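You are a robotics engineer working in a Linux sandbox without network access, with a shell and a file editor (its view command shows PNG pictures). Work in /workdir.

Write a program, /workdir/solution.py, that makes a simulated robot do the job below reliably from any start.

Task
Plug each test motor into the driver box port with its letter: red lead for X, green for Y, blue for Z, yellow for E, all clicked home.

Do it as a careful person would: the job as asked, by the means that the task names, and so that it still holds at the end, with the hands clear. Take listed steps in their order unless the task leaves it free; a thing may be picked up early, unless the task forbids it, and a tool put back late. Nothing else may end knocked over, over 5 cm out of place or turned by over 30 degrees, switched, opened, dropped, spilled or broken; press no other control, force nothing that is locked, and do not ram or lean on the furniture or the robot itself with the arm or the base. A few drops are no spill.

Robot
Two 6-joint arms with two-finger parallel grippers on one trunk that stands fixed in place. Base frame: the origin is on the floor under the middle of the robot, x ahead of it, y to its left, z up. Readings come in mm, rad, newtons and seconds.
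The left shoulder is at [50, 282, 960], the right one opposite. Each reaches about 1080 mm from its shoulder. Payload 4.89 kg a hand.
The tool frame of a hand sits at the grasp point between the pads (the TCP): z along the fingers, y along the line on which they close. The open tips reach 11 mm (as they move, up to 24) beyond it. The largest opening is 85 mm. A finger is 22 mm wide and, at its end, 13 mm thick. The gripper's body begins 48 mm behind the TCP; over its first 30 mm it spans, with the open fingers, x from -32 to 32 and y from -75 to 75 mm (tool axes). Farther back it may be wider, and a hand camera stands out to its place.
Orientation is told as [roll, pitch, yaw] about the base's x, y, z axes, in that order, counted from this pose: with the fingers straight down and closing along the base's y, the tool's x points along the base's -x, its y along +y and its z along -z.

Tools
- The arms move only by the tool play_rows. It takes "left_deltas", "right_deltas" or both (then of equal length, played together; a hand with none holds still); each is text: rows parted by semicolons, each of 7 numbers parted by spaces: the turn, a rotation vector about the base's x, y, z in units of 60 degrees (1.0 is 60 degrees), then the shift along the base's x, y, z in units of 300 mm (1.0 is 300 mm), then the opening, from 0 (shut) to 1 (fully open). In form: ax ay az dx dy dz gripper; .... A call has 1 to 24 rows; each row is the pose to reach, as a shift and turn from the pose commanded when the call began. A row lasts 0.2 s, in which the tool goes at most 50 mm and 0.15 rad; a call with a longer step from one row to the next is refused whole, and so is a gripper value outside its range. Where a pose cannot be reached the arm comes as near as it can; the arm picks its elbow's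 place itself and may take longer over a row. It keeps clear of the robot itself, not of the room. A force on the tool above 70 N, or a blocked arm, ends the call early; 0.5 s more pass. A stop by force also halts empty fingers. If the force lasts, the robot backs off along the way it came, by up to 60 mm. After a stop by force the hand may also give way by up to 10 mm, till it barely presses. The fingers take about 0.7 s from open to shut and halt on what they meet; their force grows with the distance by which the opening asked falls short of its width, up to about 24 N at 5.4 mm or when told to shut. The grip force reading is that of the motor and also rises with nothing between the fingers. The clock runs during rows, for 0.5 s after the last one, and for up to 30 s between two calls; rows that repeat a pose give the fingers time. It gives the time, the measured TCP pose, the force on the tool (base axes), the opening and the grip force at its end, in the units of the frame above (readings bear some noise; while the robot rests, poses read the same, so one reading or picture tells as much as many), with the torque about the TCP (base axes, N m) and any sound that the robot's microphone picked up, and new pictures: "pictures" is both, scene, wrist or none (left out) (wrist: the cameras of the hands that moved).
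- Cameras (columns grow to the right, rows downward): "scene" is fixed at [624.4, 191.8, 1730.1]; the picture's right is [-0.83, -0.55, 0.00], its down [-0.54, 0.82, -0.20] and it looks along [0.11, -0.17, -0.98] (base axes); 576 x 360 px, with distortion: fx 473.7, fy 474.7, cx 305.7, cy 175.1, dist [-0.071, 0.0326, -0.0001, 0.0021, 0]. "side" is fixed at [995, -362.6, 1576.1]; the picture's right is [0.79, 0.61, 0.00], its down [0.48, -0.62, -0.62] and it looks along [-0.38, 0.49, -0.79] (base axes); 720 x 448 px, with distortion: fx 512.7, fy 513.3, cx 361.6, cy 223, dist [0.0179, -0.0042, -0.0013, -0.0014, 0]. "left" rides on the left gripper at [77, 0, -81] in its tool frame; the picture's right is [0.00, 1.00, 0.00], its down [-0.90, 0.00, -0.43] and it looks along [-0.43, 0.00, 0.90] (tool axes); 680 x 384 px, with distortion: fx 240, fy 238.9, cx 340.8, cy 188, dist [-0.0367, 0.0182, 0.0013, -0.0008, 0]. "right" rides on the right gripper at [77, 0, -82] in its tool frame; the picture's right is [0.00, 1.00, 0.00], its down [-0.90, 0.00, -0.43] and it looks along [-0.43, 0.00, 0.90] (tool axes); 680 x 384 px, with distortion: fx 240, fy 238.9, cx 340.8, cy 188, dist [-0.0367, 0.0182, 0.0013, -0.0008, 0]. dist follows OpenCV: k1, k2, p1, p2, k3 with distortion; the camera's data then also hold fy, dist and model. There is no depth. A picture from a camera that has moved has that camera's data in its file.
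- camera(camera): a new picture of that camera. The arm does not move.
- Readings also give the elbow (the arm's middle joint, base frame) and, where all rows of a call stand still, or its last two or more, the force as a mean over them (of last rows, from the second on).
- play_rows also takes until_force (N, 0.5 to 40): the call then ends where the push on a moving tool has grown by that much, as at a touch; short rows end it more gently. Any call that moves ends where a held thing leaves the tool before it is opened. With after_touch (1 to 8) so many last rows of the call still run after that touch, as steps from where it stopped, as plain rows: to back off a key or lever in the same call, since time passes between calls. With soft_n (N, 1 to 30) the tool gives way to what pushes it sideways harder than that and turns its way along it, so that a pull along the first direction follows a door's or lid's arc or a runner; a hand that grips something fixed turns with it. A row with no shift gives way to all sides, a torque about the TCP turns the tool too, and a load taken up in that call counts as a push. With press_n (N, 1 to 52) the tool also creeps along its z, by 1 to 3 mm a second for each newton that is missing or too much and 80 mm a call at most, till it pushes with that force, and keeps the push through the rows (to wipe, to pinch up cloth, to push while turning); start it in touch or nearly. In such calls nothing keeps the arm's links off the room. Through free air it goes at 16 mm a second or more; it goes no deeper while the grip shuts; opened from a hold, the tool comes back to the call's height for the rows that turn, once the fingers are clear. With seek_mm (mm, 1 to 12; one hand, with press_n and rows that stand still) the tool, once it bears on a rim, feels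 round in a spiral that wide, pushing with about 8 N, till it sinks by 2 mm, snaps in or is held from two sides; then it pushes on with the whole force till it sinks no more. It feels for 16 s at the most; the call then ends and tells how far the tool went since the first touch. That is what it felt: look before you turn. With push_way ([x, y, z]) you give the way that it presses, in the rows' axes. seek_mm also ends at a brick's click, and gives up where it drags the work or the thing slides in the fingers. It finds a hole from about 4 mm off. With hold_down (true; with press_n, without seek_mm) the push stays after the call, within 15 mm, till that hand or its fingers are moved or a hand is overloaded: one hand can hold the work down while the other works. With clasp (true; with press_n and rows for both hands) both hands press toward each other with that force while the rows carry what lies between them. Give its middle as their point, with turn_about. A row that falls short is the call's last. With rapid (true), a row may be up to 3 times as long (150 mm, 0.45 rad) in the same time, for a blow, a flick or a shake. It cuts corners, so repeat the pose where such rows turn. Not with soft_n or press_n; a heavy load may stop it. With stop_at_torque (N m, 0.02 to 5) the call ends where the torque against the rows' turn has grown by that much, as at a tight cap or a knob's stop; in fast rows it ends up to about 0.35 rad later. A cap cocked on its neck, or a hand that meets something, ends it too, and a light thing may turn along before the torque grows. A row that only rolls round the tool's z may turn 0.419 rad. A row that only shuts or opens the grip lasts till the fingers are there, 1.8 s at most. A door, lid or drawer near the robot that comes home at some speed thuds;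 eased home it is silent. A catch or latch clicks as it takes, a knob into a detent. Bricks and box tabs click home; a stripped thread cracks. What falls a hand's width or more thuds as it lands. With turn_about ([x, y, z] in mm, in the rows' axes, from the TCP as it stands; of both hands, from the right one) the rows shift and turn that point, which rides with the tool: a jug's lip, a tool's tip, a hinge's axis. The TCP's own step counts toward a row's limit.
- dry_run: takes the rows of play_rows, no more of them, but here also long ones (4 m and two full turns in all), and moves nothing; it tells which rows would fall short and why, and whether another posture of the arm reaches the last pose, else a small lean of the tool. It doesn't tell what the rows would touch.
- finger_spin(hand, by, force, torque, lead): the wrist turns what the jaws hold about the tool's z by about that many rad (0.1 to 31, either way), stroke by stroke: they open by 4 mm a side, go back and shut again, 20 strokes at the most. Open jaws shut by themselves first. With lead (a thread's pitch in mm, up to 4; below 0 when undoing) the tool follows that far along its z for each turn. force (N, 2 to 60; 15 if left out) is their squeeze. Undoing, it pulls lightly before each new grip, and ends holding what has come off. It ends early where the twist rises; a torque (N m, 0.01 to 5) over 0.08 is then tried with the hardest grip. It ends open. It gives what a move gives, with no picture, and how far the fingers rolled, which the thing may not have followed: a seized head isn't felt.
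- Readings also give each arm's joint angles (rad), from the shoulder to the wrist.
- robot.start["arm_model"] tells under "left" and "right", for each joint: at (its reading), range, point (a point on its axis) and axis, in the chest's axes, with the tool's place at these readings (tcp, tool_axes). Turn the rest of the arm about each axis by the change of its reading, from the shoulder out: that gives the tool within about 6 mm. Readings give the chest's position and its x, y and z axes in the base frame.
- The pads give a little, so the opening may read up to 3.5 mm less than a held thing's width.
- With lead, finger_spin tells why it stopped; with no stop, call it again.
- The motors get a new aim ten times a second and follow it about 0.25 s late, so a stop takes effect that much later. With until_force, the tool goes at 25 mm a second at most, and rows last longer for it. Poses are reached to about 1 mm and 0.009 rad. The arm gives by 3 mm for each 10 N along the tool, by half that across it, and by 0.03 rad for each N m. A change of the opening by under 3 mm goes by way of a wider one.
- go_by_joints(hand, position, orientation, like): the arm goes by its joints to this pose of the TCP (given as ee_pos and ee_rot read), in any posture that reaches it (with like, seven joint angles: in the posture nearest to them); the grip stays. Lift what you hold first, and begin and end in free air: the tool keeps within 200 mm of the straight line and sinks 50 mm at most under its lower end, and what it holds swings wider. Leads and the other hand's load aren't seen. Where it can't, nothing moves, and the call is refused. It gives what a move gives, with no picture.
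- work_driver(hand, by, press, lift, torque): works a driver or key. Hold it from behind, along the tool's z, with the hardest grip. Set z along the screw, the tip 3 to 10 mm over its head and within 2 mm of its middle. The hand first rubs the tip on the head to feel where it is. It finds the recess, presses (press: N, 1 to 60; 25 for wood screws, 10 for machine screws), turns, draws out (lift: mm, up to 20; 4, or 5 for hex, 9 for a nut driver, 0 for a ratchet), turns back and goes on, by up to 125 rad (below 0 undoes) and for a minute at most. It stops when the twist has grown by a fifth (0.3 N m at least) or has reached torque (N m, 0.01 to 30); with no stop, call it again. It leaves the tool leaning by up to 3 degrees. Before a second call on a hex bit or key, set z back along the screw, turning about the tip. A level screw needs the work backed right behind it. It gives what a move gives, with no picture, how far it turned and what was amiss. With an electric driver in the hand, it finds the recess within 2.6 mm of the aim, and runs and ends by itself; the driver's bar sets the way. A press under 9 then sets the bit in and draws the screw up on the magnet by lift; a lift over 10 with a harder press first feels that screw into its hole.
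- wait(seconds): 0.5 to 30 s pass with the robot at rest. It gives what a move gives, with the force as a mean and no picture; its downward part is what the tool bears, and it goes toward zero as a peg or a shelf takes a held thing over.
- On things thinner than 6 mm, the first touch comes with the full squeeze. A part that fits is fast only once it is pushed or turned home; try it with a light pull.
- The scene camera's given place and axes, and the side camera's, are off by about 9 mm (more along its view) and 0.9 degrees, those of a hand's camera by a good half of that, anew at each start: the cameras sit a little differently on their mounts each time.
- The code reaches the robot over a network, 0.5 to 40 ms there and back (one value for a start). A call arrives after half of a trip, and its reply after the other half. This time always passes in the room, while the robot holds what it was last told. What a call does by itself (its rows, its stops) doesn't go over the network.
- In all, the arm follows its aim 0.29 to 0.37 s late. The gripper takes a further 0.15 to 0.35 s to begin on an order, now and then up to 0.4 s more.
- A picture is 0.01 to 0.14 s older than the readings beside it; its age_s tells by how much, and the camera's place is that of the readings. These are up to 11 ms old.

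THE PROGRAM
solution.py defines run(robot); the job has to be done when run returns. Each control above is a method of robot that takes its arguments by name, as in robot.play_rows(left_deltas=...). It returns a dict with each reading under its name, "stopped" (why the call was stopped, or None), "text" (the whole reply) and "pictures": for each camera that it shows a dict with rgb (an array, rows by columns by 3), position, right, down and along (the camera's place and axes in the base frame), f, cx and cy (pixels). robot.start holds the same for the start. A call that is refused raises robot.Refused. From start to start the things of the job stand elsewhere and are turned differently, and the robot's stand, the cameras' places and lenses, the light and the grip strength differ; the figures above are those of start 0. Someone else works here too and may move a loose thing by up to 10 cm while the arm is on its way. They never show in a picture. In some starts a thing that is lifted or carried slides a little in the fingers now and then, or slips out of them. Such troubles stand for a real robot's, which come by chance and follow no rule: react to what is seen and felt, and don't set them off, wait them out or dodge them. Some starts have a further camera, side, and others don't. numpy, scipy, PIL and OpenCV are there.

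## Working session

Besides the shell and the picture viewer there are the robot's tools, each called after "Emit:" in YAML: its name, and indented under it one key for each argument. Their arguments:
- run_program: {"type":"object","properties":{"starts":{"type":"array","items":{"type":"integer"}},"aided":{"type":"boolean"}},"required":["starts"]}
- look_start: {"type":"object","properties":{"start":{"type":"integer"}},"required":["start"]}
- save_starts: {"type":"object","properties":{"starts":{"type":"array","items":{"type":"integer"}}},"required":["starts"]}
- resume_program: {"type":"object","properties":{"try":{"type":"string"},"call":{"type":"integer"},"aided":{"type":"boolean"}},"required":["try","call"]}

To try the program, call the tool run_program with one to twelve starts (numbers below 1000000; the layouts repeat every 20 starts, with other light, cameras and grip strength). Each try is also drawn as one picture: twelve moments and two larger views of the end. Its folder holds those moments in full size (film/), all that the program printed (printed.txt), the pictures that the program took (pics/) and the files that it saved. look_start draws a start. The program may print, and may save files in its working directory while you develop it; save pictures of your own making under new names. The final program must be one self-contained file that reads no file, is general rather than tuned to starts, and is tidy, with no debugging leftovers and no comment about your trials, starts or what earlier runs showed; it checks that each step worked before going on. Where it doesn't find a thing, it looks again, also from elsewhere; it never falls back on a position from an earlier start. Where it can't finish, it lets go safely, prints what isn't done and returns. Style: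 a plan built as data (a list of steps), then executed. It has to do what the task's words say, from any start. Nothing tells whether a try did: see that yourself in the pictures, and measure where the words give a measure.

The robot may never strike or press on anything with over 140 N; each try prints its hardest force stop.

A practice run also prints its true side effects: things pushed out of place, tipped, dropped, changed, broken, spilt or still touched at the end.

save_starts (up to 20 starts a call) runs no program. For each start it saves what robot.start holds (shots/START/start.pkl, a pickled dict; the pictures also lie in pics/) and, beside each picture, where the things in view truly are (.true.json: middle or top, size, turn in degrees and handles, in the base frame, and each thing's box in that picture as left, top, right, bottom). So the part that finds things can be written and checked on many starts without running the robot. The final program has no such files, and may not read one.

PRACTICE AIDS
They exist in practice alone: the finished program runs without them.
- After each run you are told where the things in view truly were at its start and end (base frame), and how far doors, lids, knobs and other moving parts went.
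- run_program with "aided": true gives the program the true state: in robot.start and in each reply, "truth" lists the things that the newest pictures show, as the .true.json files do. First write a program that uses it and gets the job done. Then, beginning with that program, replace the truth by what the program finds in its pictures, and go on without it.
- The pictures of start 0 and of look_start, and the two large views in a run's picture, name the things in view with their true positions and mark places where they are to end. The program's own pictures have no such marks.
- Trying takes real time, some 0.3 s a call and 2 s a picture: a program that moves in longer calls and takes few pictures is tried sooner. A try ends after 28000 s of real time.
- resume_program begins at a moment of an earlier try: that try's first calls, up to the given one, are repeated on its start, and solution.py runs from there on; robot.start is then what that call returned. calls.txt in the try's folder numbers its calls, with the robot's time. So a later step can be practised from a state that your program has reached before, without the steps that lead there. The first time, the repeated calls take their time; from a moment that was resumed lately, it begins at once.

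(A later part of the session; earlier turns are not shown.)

Emit:
run_program:
  starts: [60,61,66,62,67,68,70,71,73,75,76,79]
  aided: true

```text
start 60: the program ran to its end; ended at 345 s after 165 calls; force stops 0; side effects: none; picture: runs/009_start60/film.png
truly, at the start (base frame, mm): red motor lead middle [776.0, 141.0, 742.0]; red plug middle [826.0, 324.0, 746.0], turned -15.0 degrees; red plug middle [725.0, -42.0, 746.0], turned 165.0 degrees; green motor lead middle [702.0, 27.0, 742.0]; green plug middle [710.0, 217.0, 746.0], turned -2.0 degrees; green plug middle [694.0, -162.0, 746.0], turned 178.0 degrees; blue motor lead middle [863.0, 135.0, 742.0]; blue plug middle [865.0, 321.0, 746.0], turned -12.0 degrees; blue plug middle [875.0, -52.0, 746.0], turned 177.0 degrees; yellow motor lead middle [864.0, 91.0, 744.0]; yellow plug middle [881.0, 279.0, 746.0], turned -1.0 degrees; yellow plug middle [856.0, -96.0, 746.0], turned -178.0 degrees; flank rib middle [737.0, -303.0, 778.0], turned -90.0 degrees
truly, at the end (base frame, mm): red motor lead middle [790.0, 30.0, 754.0]; red plug middle [880.0, 127.0, 766.0], turned -90.0 degrees; red plug middle [880.0, -80.0, 766.0], turned -90.0 degrees; green motor lead middle [791.0, 184.0, 754.0]; green plug middle [880.0, 294.0, 766.0], turned -90.0 degrees; green plug middle [880.0, 89.0, 766.0], turned -90.0 degrees; blue motor lead middle [790.0, -47.0, 753.0]; blue plug middle [880.0, 50.0, 766.0], turned -90.0 degrees; blue plug middle [880.0, -155.0, 766.0], turned -90.0 degrees; yellow motor lead middle [791.0, 112.0, 752.0]; yellow plug middle [880.0, 219.0, 766.0], turned -90.0 degrees; yellow plug middle [880.0, 13.0, 766.0], turned -90.0 degrees; flank rib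 middle [737.0, -303.0, 778.0], turned -90.0 degrees; chest rib middle [849.0, -303.0, 781.0], turned -90.0 degrees; neck frill middle [905.0, -307.0, 780.0], turned -90.0 degrees; loin rib middle [737.0, -395.0, 773.0], turned -90.0 degrees
All four leads are clicked home.

start 61: the program ran to its end; ended at 310 s after 144 calls; force stops 0; side effects: none; picture: runs/009_start61/film.png
truly, at the start (base frame, mm): red motor lead middle [800.0, 98.0, 742.0]; red plug middle [812.0, 288.0, 746.0], turned -3.0 degrees; red plug middle [789.0, -91.0, 746.0], turned 177.0 degrees; green motor lead middle [761.0, 160.0, 743.0]; green plug middle [732.0, 341.0, 746.0], turned 21.0 degrees; green plug middle [715.0, -20.0, 746.0], turned 151.0 degrees; blue motor lead middle [720.0, 70.0, 742.0]; blue plug middle [694.0, 258.0, 746.0], turned 5.0 degrees; blue plug middle [730.0, -117.0, 746.0], turned 174.0 degrees; yellow motor lead middle [874.0, 73.0, 742.0]; yellow plug middle [866.0, 263.0, 746.0], turned 2.0 degrees; yellow plug middle [881.0, -117.0, 746.0], turned -178.0 degrees; flank rib middle [737.0, -303.0, 778.0], turned -90.0 degrees; loin rib middle [737.0, -395.0, 773.0], turned -90.0 degrees; chest rib middle [849.0, -303.0, 781.0], turned -90.0 degrees; dinosaur spine middle [793.0, -425.0, 772.0], turned -90.0 degrees
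truly, at the end (base frame, mm): red motor lead middle [791.0, 28.0, 753.0]; red plug middle [880.0, 126.0, 766.0], turned -90.0 degrees; red plug middle [880.0, -80.0, 766.0], turned -90.0 degrees; green motor lead middle [791.0, 184.0, 753.0]; green plug middle [880.0, 294.0, 766.0], turned -90.0 degrees; green plug middle [880.0, 88.0, 766.0], turned -90.0 degrees; blue motor lead middle [790.0, -46.0, 753.0]; blue plug middle [880.0, 50.0, 766.0], turned -90.0 degrees; blue plug middle [880.0, -155.0, 766.0], turned -90.0 degrees; yellow motor lead middle [791.0, 111.0, 752.0]; yellow plug middle [880.0, 220.0, 766.0], turned -90.0 degrees; yellow plug middle [880.0, 13.0, 766.0], turned -90.0 degrees; flank rib middle [737.0, -303.0, 778.0], turned -90.0 degrees; chest rib middle [849.0, -303.0, 781.0], turned -90.0 degrees; neck frill middle [905.0, -307.0, 780.0], turned -90.0 degrees; loin rib middle [737.0, -395.0, 773.0], turned -90.0 degrees
All four leads are clicked home.

start 66: the program ran to its end; ended at 308 s after 140 calls; force stops 0; side effects: none; picture: runs/009_start66/film.png
truly, at the start (base frame, mm): red motor lead middle [827.0, 122.0, 742.0]; red plug middle [832.0, 312.0, 746.0], turned -1.0 degrees; red plug middle [823.0, -68.0, 746.0], turned 179.0 degrees; green motor lead middle [648.0, 102.0, 742.0]; green plug middle [663.0, 291.0, 746.0], turned -5.0 degrees; green plug middle [633.0, -88.0, 746.0], turned 175.0 degrees; blue motor lead middle [730.0, -17.0, 744.0]; blue plug middle [700.0, 166.0, 746.0], turned -3.0 degrees; blue plug middle [785.0, -197.0, 746.0], turned -167.0 degrees; yellow motor lead middle [752.0, 89.0, 742.0]; yellow plug middle [769.0, 277.0, 746.0], turned -5.0 degrees;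 yellow plug middle [722.0, -99.0, 746.0], turned 171.0 degrees; flank rib middle [687.0, -303.0, 778.0], turned -90.0 degrees; chest rib middle [799.0, -303.0, 781.0], turned -90.0 degrees; loin rib middle [687.0, -395.0, 773.0], turned -90.0 degrees; neck frill middle [855.0, -307.0, 780.0], turned -90.0 degrees
truly, at the end (base frame, mm): red motor lead middle [741.0, 29.0, 751.0]; red plug middle [830.0, 126.0, 766.0], turned -90.0 degrees; red plug middle [830.0, -80.0, 766.0], turned -90.0 degrees; green motor lead middle [741.0, 185.0, 751.0]; green plug middle [829.0, 295.0, 764.0], turned -90.0 degrees; green plug middle [830.0, 89.0, 766.0], turned -90.0 degrees; blue motor lead middle [740.0, -48.0, 753.0]; blue plug middle [830.0, 50.0, 766.0], turned -90.0 degrees; blue plug middle [830.0, -155.0, 766.0], turned -90.0 degrees; yellow motor lead middle [740.0, 118.0, 751.0]; yellow plug middle [830.0, 220.0, 766.0], turned -90.0 degrees; yellow plug middle [830.0, 13.0, 766.0], turned -90.0 degrees; flank rib middle [687.0, -303.0, 778.0], turned -90.0 degrees; chest rib middle [799.0, -303.0, 781.0], turned -90.0 degrees; neck frill middle [855.0, -307.0, 780.0], turned -90.0 degrees; loin rib middle [687.0, -395.0, 773.0], turned -90.0 degrees
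All four leads are clicked home.

start 62: the program ran to its end; ended at 342 s after 155 calls; force stops 0; side effects: none; picture: runs/009_start62/film.png
truly, at the start (base frame, mm): red motor lead middle [816.0, 168.0, 742.0]; red plug middle [800.0, 357.0, 746.0], turned 6.0 degrees; red plug middle [822.0, -21.0, 746.0], turned -179.0 degrees; green motor lead middle [650.0, 141.0, 742.0]; green plug middle [642.0, 331.0, 746.0], turned 3.0 degrees; green plug middle [659.0, -49.0, 746.0], turned -177.0 degrees; blue motor lead middle [696.0, 73.0, 742.0]; blue plug middle [701.0, 263.0, 746.0], turned -2.0 degrees; blue plug middle [691.0, -117.0, 746.0], turned 178.0 degrees; yellow motor lead middle [790.0, 100.0, 742.0]; yellow plug middle [768.0, 288.0, 746.0], turned 8.0 degrees; yellow plug middle [806.0, -89.0, 746.0], turned -177.0 degrees; flank rib middle [687.0, -253.0, 778.0], turned -90.0 degrees; chest rib middle [799.0, -253.0, 781.0], turned -90.0 degrees; loin rib middle [687.0, -345.0, 773.0], turned -90.0 degrees; neck frill middle [855.0, -257.0, 780.0], turned -90.0 degrees
truly, at the end (base frame, mm): red motor lead middle [739.0, 76.0, 753.0]; red plug middle [829.0, 176.0, 767.0], turned -86.0 degrees; red plug middle [830.0, -30.0, 766.0], turned -90.0 degrees; green motor lead middle [742.0, 232.0, 754.0]; green plug middle [830.0, 344.0, 766.0], turned -90.0 degrees; green plug middle [830.0, 139.0, 766.0], turned -90.0 degrees; blue motor lead middle [740.0, 4.0, 753.0]; blue plug middle [830.0, 100.0, 766.0], turned -90.0 degrees; blue plug middle [830.0, -105.0, 766.0], turned -90.0 degrees; yellow motor lead middle [741.0, 164.0, 751.0]; yellow plug middle [830.0, 270.0, 766.0], turned -90.0 degrees;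 yellow plug middle [830.0, 63.0, 766.0], turned -90.0 degrees; flank rib middle [687.0, -253.0, 778.0], turned -90.0 degrees; chest rib middle [799.0, -253.0, 781.0], turned -90.0 degrees; neck frill middle [855.0, -257.0, 780.0], turned -90.0 degrees; loin rib middle [687.0, -345.0, 773.0], turned -90.0 degrees
All four leads are clicked home.

start 67: the program ran to its end; ended at 1020 s after 428 calls; force stops 3, the hardest at 93 N; side effects: none; picture: runs/009_start67/film.png
truly, at the start (base frame, mm): red motor lead middle [788.0, 253.0, 742.0]; red plug middle [823.0, 440.0, 746.0], turned -11.0 degrees; red plug middle [768.0, 64.0, 746.0], turned 179.0 degrees; green motor lead middle [747.0, 16.0, 742.0]; green plug middle [719.0, 204.0, 746.0], turned 6.0 degrees; green plug middle [777.0, -172.0, 746.0], turned -171.0 degrees; blue motor lead middle [705.0, 194.0, 742.0]; blue plug middle [681.0, 382.0, 746.0], turned 7.0 degrees; blue plug middle [729.0, 5.0, 746.0], turned -173.0 degrees; yellow motor lead middle [797.0, 1.0, 744.0]; yellow plug middle [764.0, 186.0, 746.0], turned 10.0 degrees; yellow plug middle [853.0, -174.0, 749.0], turned -169.0 degrees; flank rib middle [687.0, -253.0, 778.0], turned -90.0 degrees; loin rib middle [687.0, -345.0, 773.0], turned -90.0 degrees; chest rib middle [799.0, -253.0, 781.0], turned -90.0 degrees; dinosaur spine middle [743.0, -375.0, 772.0], turned -90.0 degrees
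truly, at the end (base frame, mm): red motor lead middle [748.0, 92.0, 755.0]; red plug middle [830.0, 177.0, 766.0], turned -89.0 degrees; red plug middle [830.0, -30.0, 767.0], turned -90.0 degrees; green motor lead middle [747.0, 224.0, 757.0]; green plug middle [830.0, 345.0, 766.0], turned -90.0 degrees; green plug middle [828.0, 139.0, 767.0], turned -92.0 degrees; blue motor lead middle [746.0, 35.0, 756.0]; blue plug middle [803.0, 142.0, 753.0], turned -72.0 degrees; blue plug middle [829.0, -104.0, 766.0], turned -97.0 degrees; yellow motor lead middle [818.0, 5.0, 746.0]; yellow plug middle [732.0, 132.0, 748.0], turned 16.0 degrees; yellow plug middle [831.0, -168.0, 752.0], turned 147.0 degrees; flank rib middle [687.0, -253.0, 778.0], turned -90.0 degrees; chest rib middle [799.0, -253.0, 781.0], turned -90.0 degrees; neck frill middle [855.0, -259.0, 780.0], turned -90.0 degrees; loin rib middle [687.0, -345.0, 773.0], turned -90.0 degrees
Not done: no plug is clicked home in port Z, port E, motor E.

start 68: the program ran to its end; ended at 373 s after 169 calls; force stops 0; side effects: none; picture: runs/009_start68/film.png
truly, at the start (base frame, mm): red motor lead middle [862.0, 178.0, 743.0]; red plug middle [875.0, 361.0, 746.0], turned 11.0 degrees; red plug middle [765.0, 28.0, 750.0], turned 130.0 degrees; green motor lead middle [782.0, 128.0, 742.0]; green plug middle [784.0, 318.0, 746.0], turned -1.0 degrees; green plug middle [779.0, -62.0, 746.0], turned 179.0 degrees; blue motor lead middle [728.0, -4.0, 742.0]; blue plug middle [764.0, 183.0, 746.0], turned -11.0 degrees; blue plug middle [693.0, -190.0, 746.0], turned 169.0 degrees; yellow motor lead middle [832.0, 2.0, 744.0]; yellow plug middle [792.0, 180.0, 750.0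], turned 27.0 degrees; yellow plug middle [808.0, -184.0, 746.0], turned 164.0 degrees; flank rib middle [737.0, -303.0, 778.0], turned -90.0 degrees; loin rib middle [737.0, -395.0, 773.0], turned -90.0 degrees; chest rib middle [849.0, -303.0, 781.0], turned -90.0 degrees; dinosaur spine middle [793.0, -425.0, 772.0], turned -90.0 degrees
truly, at the end (base frame, mm): red motor lead middle [810.0, 48.0, 757.0]; red plug middle [880.0, 127.0, 766.0], turned -90.0 degrees; red plug middle [880.0, -80.0, 766.0], turned -91.0 degrees; green motor lead middle [791.0, 186.0, 756.0]; green plug middle [880.0, 295.0, 766.0], turned -90.0 degrees; green plug middle [880.0, 88.0, 766.0], turned -90.0 degrees; blue motor lead middle [790.0, -52.0, 752.0]; blue plug middle [880.0, 50.0, 766.0], turned -90.0 degrees; blue plug middle [880.0, -155.0, 766.0], turned -90.0 degrees; yellow motor lead middle [834.0, 45.0, 764.0]; yellow plug middle [782.0, 106.0, 748.0], turned -117.0 degrees; yellow plug middle [880.0, 43.0, 746.0], turned 18.0 degrees; flank rib middle [737.0, -303.0, 778.0], turned -90.0 degrees; chest rib middle [849.0, -303.0, 781.0], turned -90.0 degrees; neck frill middle [905.0, -307.0, 780.0], turned -90.0 degrees; loin rib middle [737.0, -395.0, 773.0], turned -90.0 degrees
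Not done: no plug is clicked home in port E, motor E.

start 70: the program ran to its end; ended at 318 s after 143 calls; force stops 0; side effects: none; picture: runs/009_start70/film.png
truly, at the start (base frame, mm): red motor lead middle [792.0, -2.0, 742.0]; red plug middle [747.0, 178.0, 746.0], turned 4.0 degrees; red plug middle [830.0, -182.0, 746.0], turned 179.0 degrees; green motor lead middle [665.0, -17.0, 742.0]; green plug middle [644.0, 172.0, 746.0], turned 6.0 degrees; green plug middle [687.0, -206.0, 746.0], turned -174.0 degrees; blue motor lead middle [727.0, 157.0, 742.0]; blue plug middle [741.0, 346.0, 746.0], turned -4.0 degrees; blue plug middle [712.0, -33.0, 746.0], turned 176.0 degrees; yellow motor lead middle [801.0, -21.0, 744.0]; yellow plug middle [804.0, 168.0, 746.0], turned 1.0 degrees; yellow plug middle [792.0, -211.0, 746.0], turned 178.0 degrees; flank rib middle [687.0, -303.0, 778.0], turned -90.0 degrees; chest rib middle [799.0, -303.0, 781.0], turned -90.0 degrees; loin rib middle [687.0, -395.0, 773.0], turned -90.0 degrees; neck frill middle [855.0, -307.0, 780.0], turned -90.0 degrees
truly, at the end (base frame, mm): red motor lead middle [740.0, 26.0, 752.0]; red plug middle [830.0, 126.0, 766.0], turned -90.0 degrees; red plug middle [830.0, -80.0, 766.0], turned -90.0 degrees; green motor lead middle [742.0, 184.0, 752.0]; green plug middle [830.0, 295.0, 766.0], turned -90.0 degrees; green plug middle [830.0, 89.0, 766.0], turned -90.0 degrees; blue motor lead middle [742.0, -42.0, 755.0]; blue plug middle [830.0, 50.0, 766.0], turned -90.0 degrees; blue plug middle [830.0, -155.0, 766.0], turned -90.0 degrees; yellow motor lead middle [741.0, 110.0, 752.0]; yellow plug middle [830.0, 219.0, 766.0], turned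 -90.0 degrees; yellow plug middle [830.0, 13.0, 766.0], turned -90.0 degrees; flank rib middle [687.0, -303.0, 778.0], turned -90.0 degrees; chest rib middle [799.0, -303.0, 781.0], turned -90.0 degrees; neck frill middle [855.0, -307.0, 780.0], turned -90.0 degrees; loin rib middle [687.0, -395.0, 773.0], turned -90.0 degrees
All four leads are clicked home.

start 71: the program ran to its end; ended at 341 s after 163 calls; force stops 0; side effects: none; picture: runs/009_start71/film.png
truly, at the start (base frame, mm): red motor lead middle [835.0, 122.0, 744.0]; red plug middle [778.0, 302.0, 746.0], turned 14.0 degrees; red plug middle [881.0, -60.0, 746.0], turned -172.0 degrees; green motor lead middle [715.0, 74.0, 742.0]; green plug middle [725.0, 264.0, 746.0], turned -6.0 degrees; green plug middle [720.0, -115.0, 746.0], turned -177.0 degrees; blue motor lead middle [726.0, 145.0, 744.0]; blue plug middle [701.0, 331.0, 746.0], turned 3.0 degrees; blue plug middle [741.0, -42.0, 746.0], turned 175.0 degrees; yellow motor lead middle [847.0, 139.0, 742.0]; yellow plug middle [837.0, 325.0, 746.0], turned 10.0 degrees; yellow plug middle [838.0, -50.0, 746.0], turned -178.0 degrees; flank rib middle [737.0, -303.0, 778.0], turned -90.0 degrees
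truly, at the end (base frame, mm): red motor lead middle [847.0, -7.0, 763.0]; red plug middle [880.0, 126.0, 766.0], turned -90.0 degrees; red plug middle [879.0, -80.0, 767.0], turned 88.0 degrees; green motor lead middle [791.0, 185.0, 755.0]; green plug middle [880.0, 294.0, 766.0], turned -90.0 degrees; green plug middle [880.0, 88.0, 766.0], turned -90.0 degrees; blue motor lead middle [790.0, -47.0, 755.0]; blue plug middle [880.0, 50.0, 766.0], turned -90.0 degrees; blue plug middle [880.0, -155.0, 767.0], turned -90.0 degrees; yellow motor lead middle [791.0, 111.0, 752.0]; yellow plug middle [880.0, 219.0, 766.0], turned -90.0 degrees; yellow plug middle [880.0, 13.0, 766.0], turned -90.0 degrees; flank rib middle [737.0, -303.0, 778.0], turned -90.0 degrees; chest rib middle [849.0, -303.0, 781.0], turned -90.0 degrees; neck frill middle [905.0, -307.0, 780.0], turned -90.0 degrees; loin rib middle [737.0, -395.0, 773.0], turned -90.0 degrees
All four leads are clicked home.

start 73: the program ran to its end; ended at 333 s after 153 calls; force stops 0; side effects: none; picture: runs/009_start73/film.png
truly, at the start (base frame, mm): red motor lead middle [764.0, 198.0, 742.0]; red plug middle [788.0, 387.0, 746.0], turned -7.0 degrees; red plug middle [742.0, 10.0, 746.0], turned 175.0 degrees; green motor lead middle [667.0, 128.0, 742.0]; green plug middle [659.0, 318.0, 746.0], turned 1.0 degrees; green plug middle [677.0, -62.0, 746.0], turned -177.0 degrees; blue motor lead middle [718.0, 33.0, 742.0]; blue plug middle [679.0, 219.0, 746.0], turned 11.0 degrees; blue plug middle [756.0, -153.0, 746.0], turned -168.0 degrees; yellow motor lead middle [812.0, 9.0, 742.0]; yellow plug middle [804.0, 199.0, 746.0], turned 2.0 degrees; yellow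 plug middle [820.0, -181.0, 746.0], turned -178.0 degrees; flank rib middle [687.0, -303.0, 778.0], turned -90.0 degrees; chest rib middle [799.0, -303.0, 781.0], turned -90.0 degrees; loin rib middle [687.0, -395.0, 773.0], turned -90.0 degrees; neck frill middle [855.0, -307.0, 780.0], turned -90.0 degrees
truly, at the end (base frame, mm): red motor lead middle [741.0, 32.0, 753.0]; red plug middle [830.0, 126.0, 766.0], turned -90.0 degrees; red plug middle [830.0, -80.0, 766.0], turned -90.0 degrees; green motor lead middle [741.0, 183.0, 754.0]; green plug middle [830.0, 295.0, 766.0], turned -90.0 degrees; green plug middle [830.0, 89.0, 766.0], turned -90.0 degrees; blue motor lead middle [740.0, -48.0, 753.0]; blue plug middle [830.0, 50.0, 766.0], turned -90.0 degrees; blue plug middle [830.0, -155.0, 766.0], turned -90.0 degrees; yellow motor lead middle [741.0, 111.0, 753.0]; yellow plug middle [830.0, 219.0, 766.0], turned -90.0 degrees; yellow plug middle [830.0, 13.0, 766.0], turned -90.0 degrees; flank rib middle [687.0, -303.0, 778.0], turned -90.0 degrees; chest rib middle [799.0, -303.0, 781.0], turned -90.0 degrees; neck frill middle [855.0, -307.0, 780.0], turned -90.0 degrees; loin rib middle [687.0, -395.0, 773.0], turned -90.0 degrees
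All four leads are clicked home.

start 75: the program ran to its end; ended at 396 s after 187 calls; force stops 0; side effects: none; picture: runs/009_start75/film.png
truly, at the start (base frame, mm): red motor lead middle [784.0, 155.0, 743.0]; red plug middle [781.0, 345.0, 746.0], turned 0.0 degrees; red plug middle [779.0, -34.0, 746.0], turned 176.0 degrees; green motor lead middle [840.0, -36.0, 742.0]; green plug middle [880.0, 149.0, 746.0], turned -7.0 degrees; green plug middle [803.0, -222.0, 746.0], turned 169.0 degrees; blue motor lead middle [784.0, 23.0, 742.0]; blue plug middle [761.0, 212.0, 746.0], turned 9.0 degrees; blue plug middle [799.0, -167.0, 746.0], turned -176.0 degrees; yellow motor lead middle [854.0, 26.0, 744.0]; yellow plug middle [856.0, 216.0, 746.0], turned -10.0 degrees; yellow plug middle [861.0, -164.0, 746.0], turned 177.0 degrees; flank rib middle [737.0, -303.0, 778.0], turned -90.0 degrees
truly, at the end (base frame, mm): red motor lead middle [798.0, 43.0, 755.0]; red plug middle [880.0, 127.0, 766.0], turned -90.0 degrees; red plug middle [880.0, -80.0, 766.0], turned -90.0 degrees; green motor lead middle [802.0, 156.0, 748.0]; green plug middle [879.0, 293.0, 766.0], turned -82.0 degrees; green plug middle [838.0, 8.0, 746.0], turned -136.0 degrees; blue motor lead middle [791.0, -44.0, 752.0]; blue plug middle [880.0, 50.0, 766.0], turned -90.0 degrees; blue plug middle [880.0, -155.0, 766.0], turned -90.0 degrees; yellow motor lead middle [795.0, 101.0, 751.0]; yellow plug middle [880.0, 219.0, 766.0], turned -89.0 degrees; yellow plug middle [880.0, 13.0, 766.0], turned -90.0 degrees; flank rib middle [737.0, -303.0, 778.0], turned -90.0 degrees; chest rib middle [849.0, -303.0, 781.0], turned -90.0 degrees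; neck frill middle [905.0, -307.0, 780.0], turned -90.0 degrees; loin rib middle [737.0, -395.0, 773.0], turned -90.0 degrees
Not done: no plug is clicked home in port Y.

start 76: the program ran to its end; ended at 617 s after 283 calls; force stops 0; side effects: none; picture: runs/009_start76/film.png
truly, at the start (base frame, mm): red motor lead middle [825.0, 232.0, 744.0]; red plug middle [754.0, 406.0, 746.0], turned 18.0 degrees; red plug middle [879.0, 53.0, 746.0], turned -172.0 degrees; green motor lead middle [794.0, 3.0, 743.0]; green plug middle [674.0, 122.0, 746.0], turned 71.0 degrees; green plug middle [818.0, -175.0, 746.0], turned 172.0 degrees; blue motor lead middle [811.0, 40.0, 744.0]; blue plug middle [876.0, 218.0, 746.0], turned -19.0 degrees; blue plug middle [763.0, -143.0, 746.0], turned 169.0 degrees; yellow motor lead middle [804.0, 113.0, 745.0]; yellow plug middle [864.0, 291.0, 747.0], turned -10.0 degrees; yellow plug middle [730.0, -60.0, 746.0], turned 161.0 degrees; flank rib middle [737.0, -253.0, 778.0], turned -90.0 degrees; loin rib middle [737.0, -345.0, 773.0], turned -90.0 degrees; chest rib middle [849.0, -253.0, 781.0], turned -90.0 degrees; dinosaur spine middle [793.0, -375.0, 772.0], turned -90.0 degrees
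truly, at the end (base frame, mm): red motor lead middle [791.0, 91.0, 756.0]; red plug middle [880.0, 177.0, 766.0], turned -90.0 degrees; red plug middle [879.0, -29.0, 766.0], turned -98.0 degrees; green motor lead middle [796.0, 257.0, 760.0]; green plug middle [880.0, 345.0, 765.0], turned 90.0 degrees; green plug middle [880.0, 139.0, 766.0], turned 90.0 degrees; blue motor lead middle [780.0, 18.0, 748.0]; blue plug middle [801.0, 192.0, 746.0], turned -20.0 degrees; blue plug middle [880.0, -105.0, 766.0], turned -90.0 degrees; yellow motor lead middle [790.0, 179.0, 753.0]; yellow plug middle [880.0, 270.0, 766.0], turned -91.0 degrees; yellow plug middle [879.0, 64.0, 766.0], turned -97.0 degrees; flank rib middle [737.0, -253.0, 778.0], turned -90.0 degrees; chest rib middle [849.0, -253.0, 781.0], turned -90.0 degrees; neck frill middle [905.0, -257.0, 780.0], turned -90.0 degrees; loin rib middle [737.0, -345.0, 773.0], turned -90.0 degrees
Not done: no plug is clicked home in port Z.

start 79: the program ran to its end; ended at 411 s after 189 calls; force stops 0; side effects: none; picture: runs/009_start79/film.png
truly, at the start (base frame, mm): red motor lead middle [780.0, 209.0, 748.0]; red plug middle [809.0, 396.0, 746.0], turned -6.0 degrees; red plug middle [727.0, 30.0, 746.0], turned 156.0 degrees; green motor lead middle [662.0, 25.0, 742.0]; green plug middle [653.0, 215.0, 746.0], turned 3.0 degrees; green plug middle [671.0, -164.0, 746.0], turned -177.0 degrees; blue motor lead middle [758.0, 146.0, 742.0]; blue plug middle [765.0, 333.0, 746.0], turned -10.0 degrees; blue plug middle [752.0, -41.0, 746.0], turned 169.0 degrees; yellow motor lead middle [810.0, 29.0, 742.0]; yellow plug middle [791.0, 219.0, 746.0], turned 5.0 degrees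; yellow plug middle [829.0, -160.0, 746.0], turned -174.0 degrees; flank rib middle [687.0, -253.0, 778.0], turned -90.0 degrees; chest rib middle [799.0, -253.0, 781.0], turned -90.0 degrees; loin rib middle [687.0, -345.0, 773.0], turned -90.0 degrees
truly, at the end (base frame, mm): red motor lead middle [740.0, 78.0, 752.0]; red plug middle [829.0, 177.0, 766.0], turned -90.0 degrees; red plug middle [830.0, -30.0, 766.0], turned -90.0 degrees; green motor lead middle [740.0, 239.0, 753.0]; green plug middle [828.0, 345.0, 766.0], turned -90.0 degrees; green plug middle [830.0, 139.0, 766.0], turned -90.0 degrees; blue motor lead middle [741.0, 4.0, 753.0]; blue plug middle [830.0, 101.0, 766.0], turned -90.0 degrees; blue plug middle [830.0, -105.0, 766.0], turned -90.0 degrees; yellow motor lead middle [741.0, 157.0, 756.0]; yellow plug middle [829.0, 270.0, 767.0], turned -90.0 degrees; yellow plug middle [830.0, 63.0, 766.0], turned -90.0 degrees; flank rib middle [687.0, -253.0, 778.0], turned -90.0 degrees; chest rib middle [799.0, -253.0, 781.0], turned -90.0 degrees; neck frill middle [855.0, -257.0, 780.0], turned -90.0 degrees; loin rib middle [687.0, -345.0, 773.0], turned -90.0 degrees
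All four leads are clicked home.
```

```bash
cd /workdir/runs && cat > ../lg.sh <<'EOF'
#!/bin/bash
# compact log: hides routine lines
grep -v -e "^step clear" $1/log.txt | awk '/^   #/{ if ($0 ~ /heard|stopped|held|could|short/) { match($0,/#[0-9]+/); n=substr($0,RSTART,RLENGTH); s=$0; sub(/.*F\[/,"F[",s); gsub(/stopped in row [0-9]+ \((left|right) hand\): /,"",s); gsub(/the force on the tool changed by as much as was asked[^\[]*/,"TOUCH ",s); print "   " n, substr(s,1,170)}; next} {print substr($0,1,230)}'
EOF
chmod +x ../lg.sh; ../lg.sh 009_start68 | grep -v "in hand"
```

```text
survey [] r(-11.9 289.0 4.9|100 1 -0) r(-119.6 -39.1 10.3|-139 -3 0) g(-103.1 245.1 5.1|92 -2 1) g(-108.4 -127.7 6.0|-90 2 2) b(-125.0 109.1 6.4|78 1 -3) b(-194.1 -256.5 6.4|-104 -0 -3) y(-78.5 -250.4 5.6|-105 1 -0) y(-94.6 106.1 
step plug port X
 closer red (-11.9 289.0 4.9|100 1 -0) -> (-12.5 287.0 5.9|101 1 0) true (-12.0 287.5 5.6|101 0 0) 1.00 1.00
 sides ('left', '(-12.3 285.6 3.8|101 -12 0)', 27.0, 0.92, None)
 aim (-11.8 0.1 0.6|-0 0 0)
   #17 F[-4.1 -0.9  1.4] o15.9 {'until_force': 16} TOUCH ['heard: snap']
 pushed (0.5 0.1 -0.2|-0 0 0)
survey ['port X'] r(-122.7 -41.5 10.9|-162 -1 -1) g(-103.3 244.9 5.3|91 -2 1) g(-108.8 -127.5 6.3|-90 1 2) b(-125.0 109.1 6.3|78 -0 -3) b(-194.3 -255.8 7.0|-99 -0 2) y(-78.8 -250.3 5.8|-106 1 -1) y(-93.6 106.0 9.4|115 1 3)
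step plug motor X
 closer red (-122.7 -41.5 10.9|-162 -1 -1) -> (-121.8 -41.2 10.8|-161 -0 -0) true (-122.2 -41.2 9.5|-161 -2 0) 0.97 1.00
 sides ('left', '(-120.4 -40.7 10.1|-161 -20 0)', 27.0, 3.12, None)
 aim (-12.1 0.4 -0.0|-0 0 0)
   #34 F[-2.  -0.3 -0.4] o16.0 {'until_force': 16} TOUCH 
 pushed (-8.8 0.2 -1.4|-0 1 0)
 aim (-11.8 -0.1 0.6|0 -0 -0)
   #39 F[ 0.   0.2 -0.8] o16.0 {'until_force': 16} TOUCH ['heard: snap']
 pushed (-0.6 -0.3 0.5|-0 1 0)
survey ['port X', 'motor X'] g(-103.6 244.2 5.7|88 -1 2) g(-109.3 -128.0 6.3|-89 1 2) b(-124.8 109.0 6.8|77 2 -3) b(-194.2 -256.0 7.0|-103 -0 -3) y(-58.6 -303.6 6.4|-40 2 0) y(-106.8 36.0 6.6|95 -1 0)
step plug port E
 closer yellow (-58.6 -303.6 6.4|-40 2 0) -> (-59.1 -302.2 6.2|-41 -0 3) true (-58.2 -302.9 5.6|-42 0 0) 0.97 0.73
 sides ('right', '(-60.2 -301.3 5.3|-41 -20 0)', 27.0, 0.09, None)
   #46 F[-0.2  1.2 -0.7] o27.3 {'until_force': 4.0} TOUCH 
survey ['port X', 'motor X'] g(-103.5 244.5 5.2|88 -2 2) g(-109.2 -128.1 6.0|-89 1 1) b(-124.9 109.1 6.5|78 2 -3) b(-194.1 -256.7 6.1|-104 0 -3) y(-58.5 -303.8 6.3|-40 2 1) y(-106.7 35.9 6.4|95 -0 1)
 closer yellow (-58.5 -303.8 6.3|-40 2 1) -> (-58.9 -302.7 6.3|-41 -1 -1) true (-58.2 -302.9 5.6|-42 0 0) 1.00 0.63
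 ends None
survey ['port X', 'motor X'] g(-103.6 244.3 5.1|89 -1 2) g(-109.6 -127.9 6.4|-89 1 1) b(-124.9 108.9 6.5|78 2 -2) b(-194.0 -256.2 6.4|-100 -0 2) y(-59.1 -303.2 6.6|-40 1 1) y(-107.0 35.9 6.3|95 1 1)
 cable ('right', '(-91.7 -266.6 0.5|-55 0 0)', 18.0, 0.81, '(-120.3 -225.5 5.5|-55 0 0)')
   #56 F[-0.3 -0.3  0.1] o18.5 {'until_force': 2.0} TOUCH 
survey ['port X', 'motor X'] g(-103.5 244.5 5.3|88 -1 2) g(-109.4 -127.9 6.2|-88 1 1) b(-124.9 109.1 6.6|77 2 -3) b(-194.2 -256.4 6.3|-104 0 -3) y(-94.3 -299.7 7.1|-60 1 3) y(-105.5 35.5 6.4|101 -0 1)
 closer yellow (-94.3 -299.7 7.1|-60 1 3) -> (-95.0 -299.2 6.2|-61 -1 3) true (-94.1 -300.0 5.6|-62 0 0) 0.97 0.84
 sides ('right', '(-95.7 -297.9 5.3|-61 -20 -0)', 27.0, 0.06, None)
 aim (-11.9 0.0 -0.5|0 0 -0)
   #74 F[-1.2  0.3 -0.3] o15.9 {'until_force': 16} TOUCH ['heard: snap']
 pushed (-0.5 0.4 0.7|-0 0 -0)
survey ['port X', 'port E', 'motor X'] g(-103.2 257.4 5.0|87 -2 1) b(-124.9 108.9 6.7|77 2 -2) b(-194.2 -256.4 6.4|-99 -0 3) y(-97.0 35.6 10.6|91 -0 -2)
  MISMATCH green (-109.5 -112.6 7.4|-84 -3 0)
  MISMATCH yellow (-101.9 40.4 9.2|1 -6 0)
step plug motor E
 closer yellow (-97.0 35.6 10.6|91 -0 -2) -> (-99.1 36.4 10.6|92 -0 1) true (-101.9 40.4 9.2|1 -6 0) 1.00 0.56
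 sides None
survey ['port X', 'port E', 'motor X'] g(-103.2 257.3 4.7|87 -2 1) b(-124.7 109.0 6.5|76 2 -2) b(-193.7 -256.8 5.7|-101 -0 2) y(-99.4 35.6 10.3|90 -0 -3)
  MISMATCH green (-109.5 -112.6 7.4|-84 -3 0)
  MISMATCH yellow (-101.9 40.4 9.2|1 -6 0)
 cable None
step plug port Y
 cable ('left', '(-111.8 -93.1 0.5|-86 0 0)', 18.0, 1.38, '(-116.3 -23.3 5.5|-86 0 0)')
   #89 F[0.6 0.7 0.4] o18.1 {'until_force': 2.0} TOUCH 
survey ['port X', 'port E', 'motor X'] g(-103.7 256.6 5.2|88 -2 2) g(-107.4 -113.7 5.8|-82 1 -0) b(-125.0 109.1 6.1|81 -1 3) b(-194.5 -256.8 5.8|-99 1 3) y(-98.6 35.7 10.0|85 -0 -4)
  MISMATCH yellow (-102.9 40.3 8.4|2 -3 0)
 closer green (-107.4 -113.7 5.8|-82 1 -0) -> (-107.6 -113.2 6.1|-81 0 1) true (-107.7 -113.6 5.6|-81 0 0) 0.99 1.00
 sides ('left', '(-107.9 -111.8 7.3|-81 -12 0)', 27.0, 1.58, None)
   #101 F[-0.1 -0.8  0.3] o15.9   ['heard: pop']
 aim (-12.5 -0.1 0.0|-0 -0 0)
   #104 F[-1.5  0.3 -1. ] o15.9 {'until_force': 16} TOUCH ['heard: snap']
 pushed (-0.2 -0.1 0.5|0 0 -0)
survey ['port X', 'port Y', 'motor X'] g(-99.8 267.5 5.0|92 -2 1) b(-127.6 110.3 5.9|82 -1 3) b(-194.4 -256.6 5.9|-101 0 2) y(-18.7 -5.7 8.8|-52 -2 -1) y(-106.9 40.0 9.7|87 -0 -5)
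  MISMATCH yellow (-111.9 44.1 8.5|5 -2 0)
  MISMATCH yellow (-13.3 -11.5 8.6|133 0 0)
step plug motor Y
 closer green (-99.8 267.5 5.0|92 -2 1) -> (-100.2 265.6 6.2|91 0 -0) true (-99.8 266.5 5.6|90 0 0) 0.99 1.00
 sides ('left', '(-100.2 264.1 5.3|91 -20 0)', 27.0, 0.08, None)
 aim (-12.6 0.0 -0.3|0 -0 0)
   #119 F[-1.1 -0.5  0.9] o16.0 {'until_force': 16} TOUCH ['heard: snap']
 pushed (0.4 0.1 0.4|-0 0 -0)
survey ['port X', 'port Y', 'motor Y', 'motor X'] b(-164.5 113.2 5.9|96 -1 3) b(-194.3 -256.2 6.8|-103 -0 -3) y(-18.5 -5.6 8.5|-53 -3 -1) y(-108.8 40.2 9.9|95 0 -2)
  MISMATCH yellow (-111.9 44.9 7.6|8 0 0)
  MISMATCH yellow (-13.3 -11.5 8.6|133 0 0)
 cable ('left', '(-53.7 -22.3 0.5|75 0 0)', 18.0, 3.93, '(-71.7 -89.9 5.5|75 0 0)')
survey ['port X', 'port Y', 'motor Y', 'motor X'] b(-164.4 113.2 6.4|96 -2 2) b(-193.8 -256.2 6.8|-100 -0 2) y(-18.8 -5.7 8.7|-53 -3 -1) y(-108.7 40.5 10.1|96 0 -1)
  MISMATCH yellow (-111.5 43.7 7.6|26 0 0)
  MISMATCH yellow (-13.3 -11.5 8.6|133 0 0)
 cable None
step plug motor Z
 closer blue (-193.8 -256.2 6.8|-100 -0 2) -> (-194.6 -255.2 6.0|-101 0 1) true (-194.4 -255.5 5.6|-101 0 0) 0.98 1.00
 sides ('right', '(-194.3 -253.7 5.3|-101 -20 0)', 27.0, 0.05, None)
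 aim (-11.7 -0.5 -0.3|-0 0 0)
   #137 F[-0.6 -1.2 -0.1] o15.9 {'until_force': 16} TOUCH ['heard: snap']
 pushed (-0.5 0.4 0.5|0 0 0)
survey ['port X', 'port Y', 'motor Y', 'motor X', 'motor Z'] b(-188.2 58.0 6.6|92 2 -4) y(-18.7 -5.9 8.7|-53 -2 -1) y(-109.0 39.2 11.9|95 1 -2)
  MISMATCH yellow (-111.5 43.7 7.6|26 0 0)
  MISMATCH yellow (-13.3 -11.5 8.6|133 0 0)
step plug port Z
 closer blue (-188.2 58.0 6.6|92 2 -4) -> (-188.2 58.1 5.9|93 0 -0) true (-187.7 58.5 5.6|93 0 0) 0.98 1.00
 sides ('left', '(-188.1 56.6 5.3|93 -20 0)', 27.0, 0.04, None)
 aim (-11.7 0.5 -0.3|-0 0 0)
   #154 F[-1.6  0.3 -0.8] o16.2 {'until_force': 16} TOUCH ['heard: snap']
 pushed (-0.4 -0.4 0.1|0 0 -0)
survey ['port X', 'port Y', 'port Z', 'motor Y', 'motor X', 'motor Z'] y(-16.9 19.7 5.7|-163 0 1) y(-104.3 30.5 7.7|101 -1 -1)
  MISMATCH yellow (-108.9 34.6 7.6|13 0 0)
  MISMATCH yellow (-6.9 -30.4 5.6|106 0 0)
 cable ('left', '(-40.9 -50.0 0.5|-15 0 0)', 18.0, 10.72, '(-166.2 -15.4 5.5|-15 0 0)')
   #166 F[-0.1 -0.9  1.1] o18.2 {'until_force': 2.0} TOUCH 
survey ['port X', 'port Y', 'port Z', 'motor Y', 'motor X', 'motor Z'] y(-103.3 29.0 2.9|109 0 -3) y(-17.9 -7.4 3.5|-125 -1 0)
  MISMATCH yellow (-109.5 38.3 7.6|-27 0 0)
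  MISMATCH yellow (-6.8 -30.4 5.6|108 0 0)
 cable None
step plug port E
 cable None
step plug motor E
 cable None
 cable None
step plug port E
 cable None
step plug motor E
 cable None
rig (888.0 69.6 740.4|0 0 0) real 552
```

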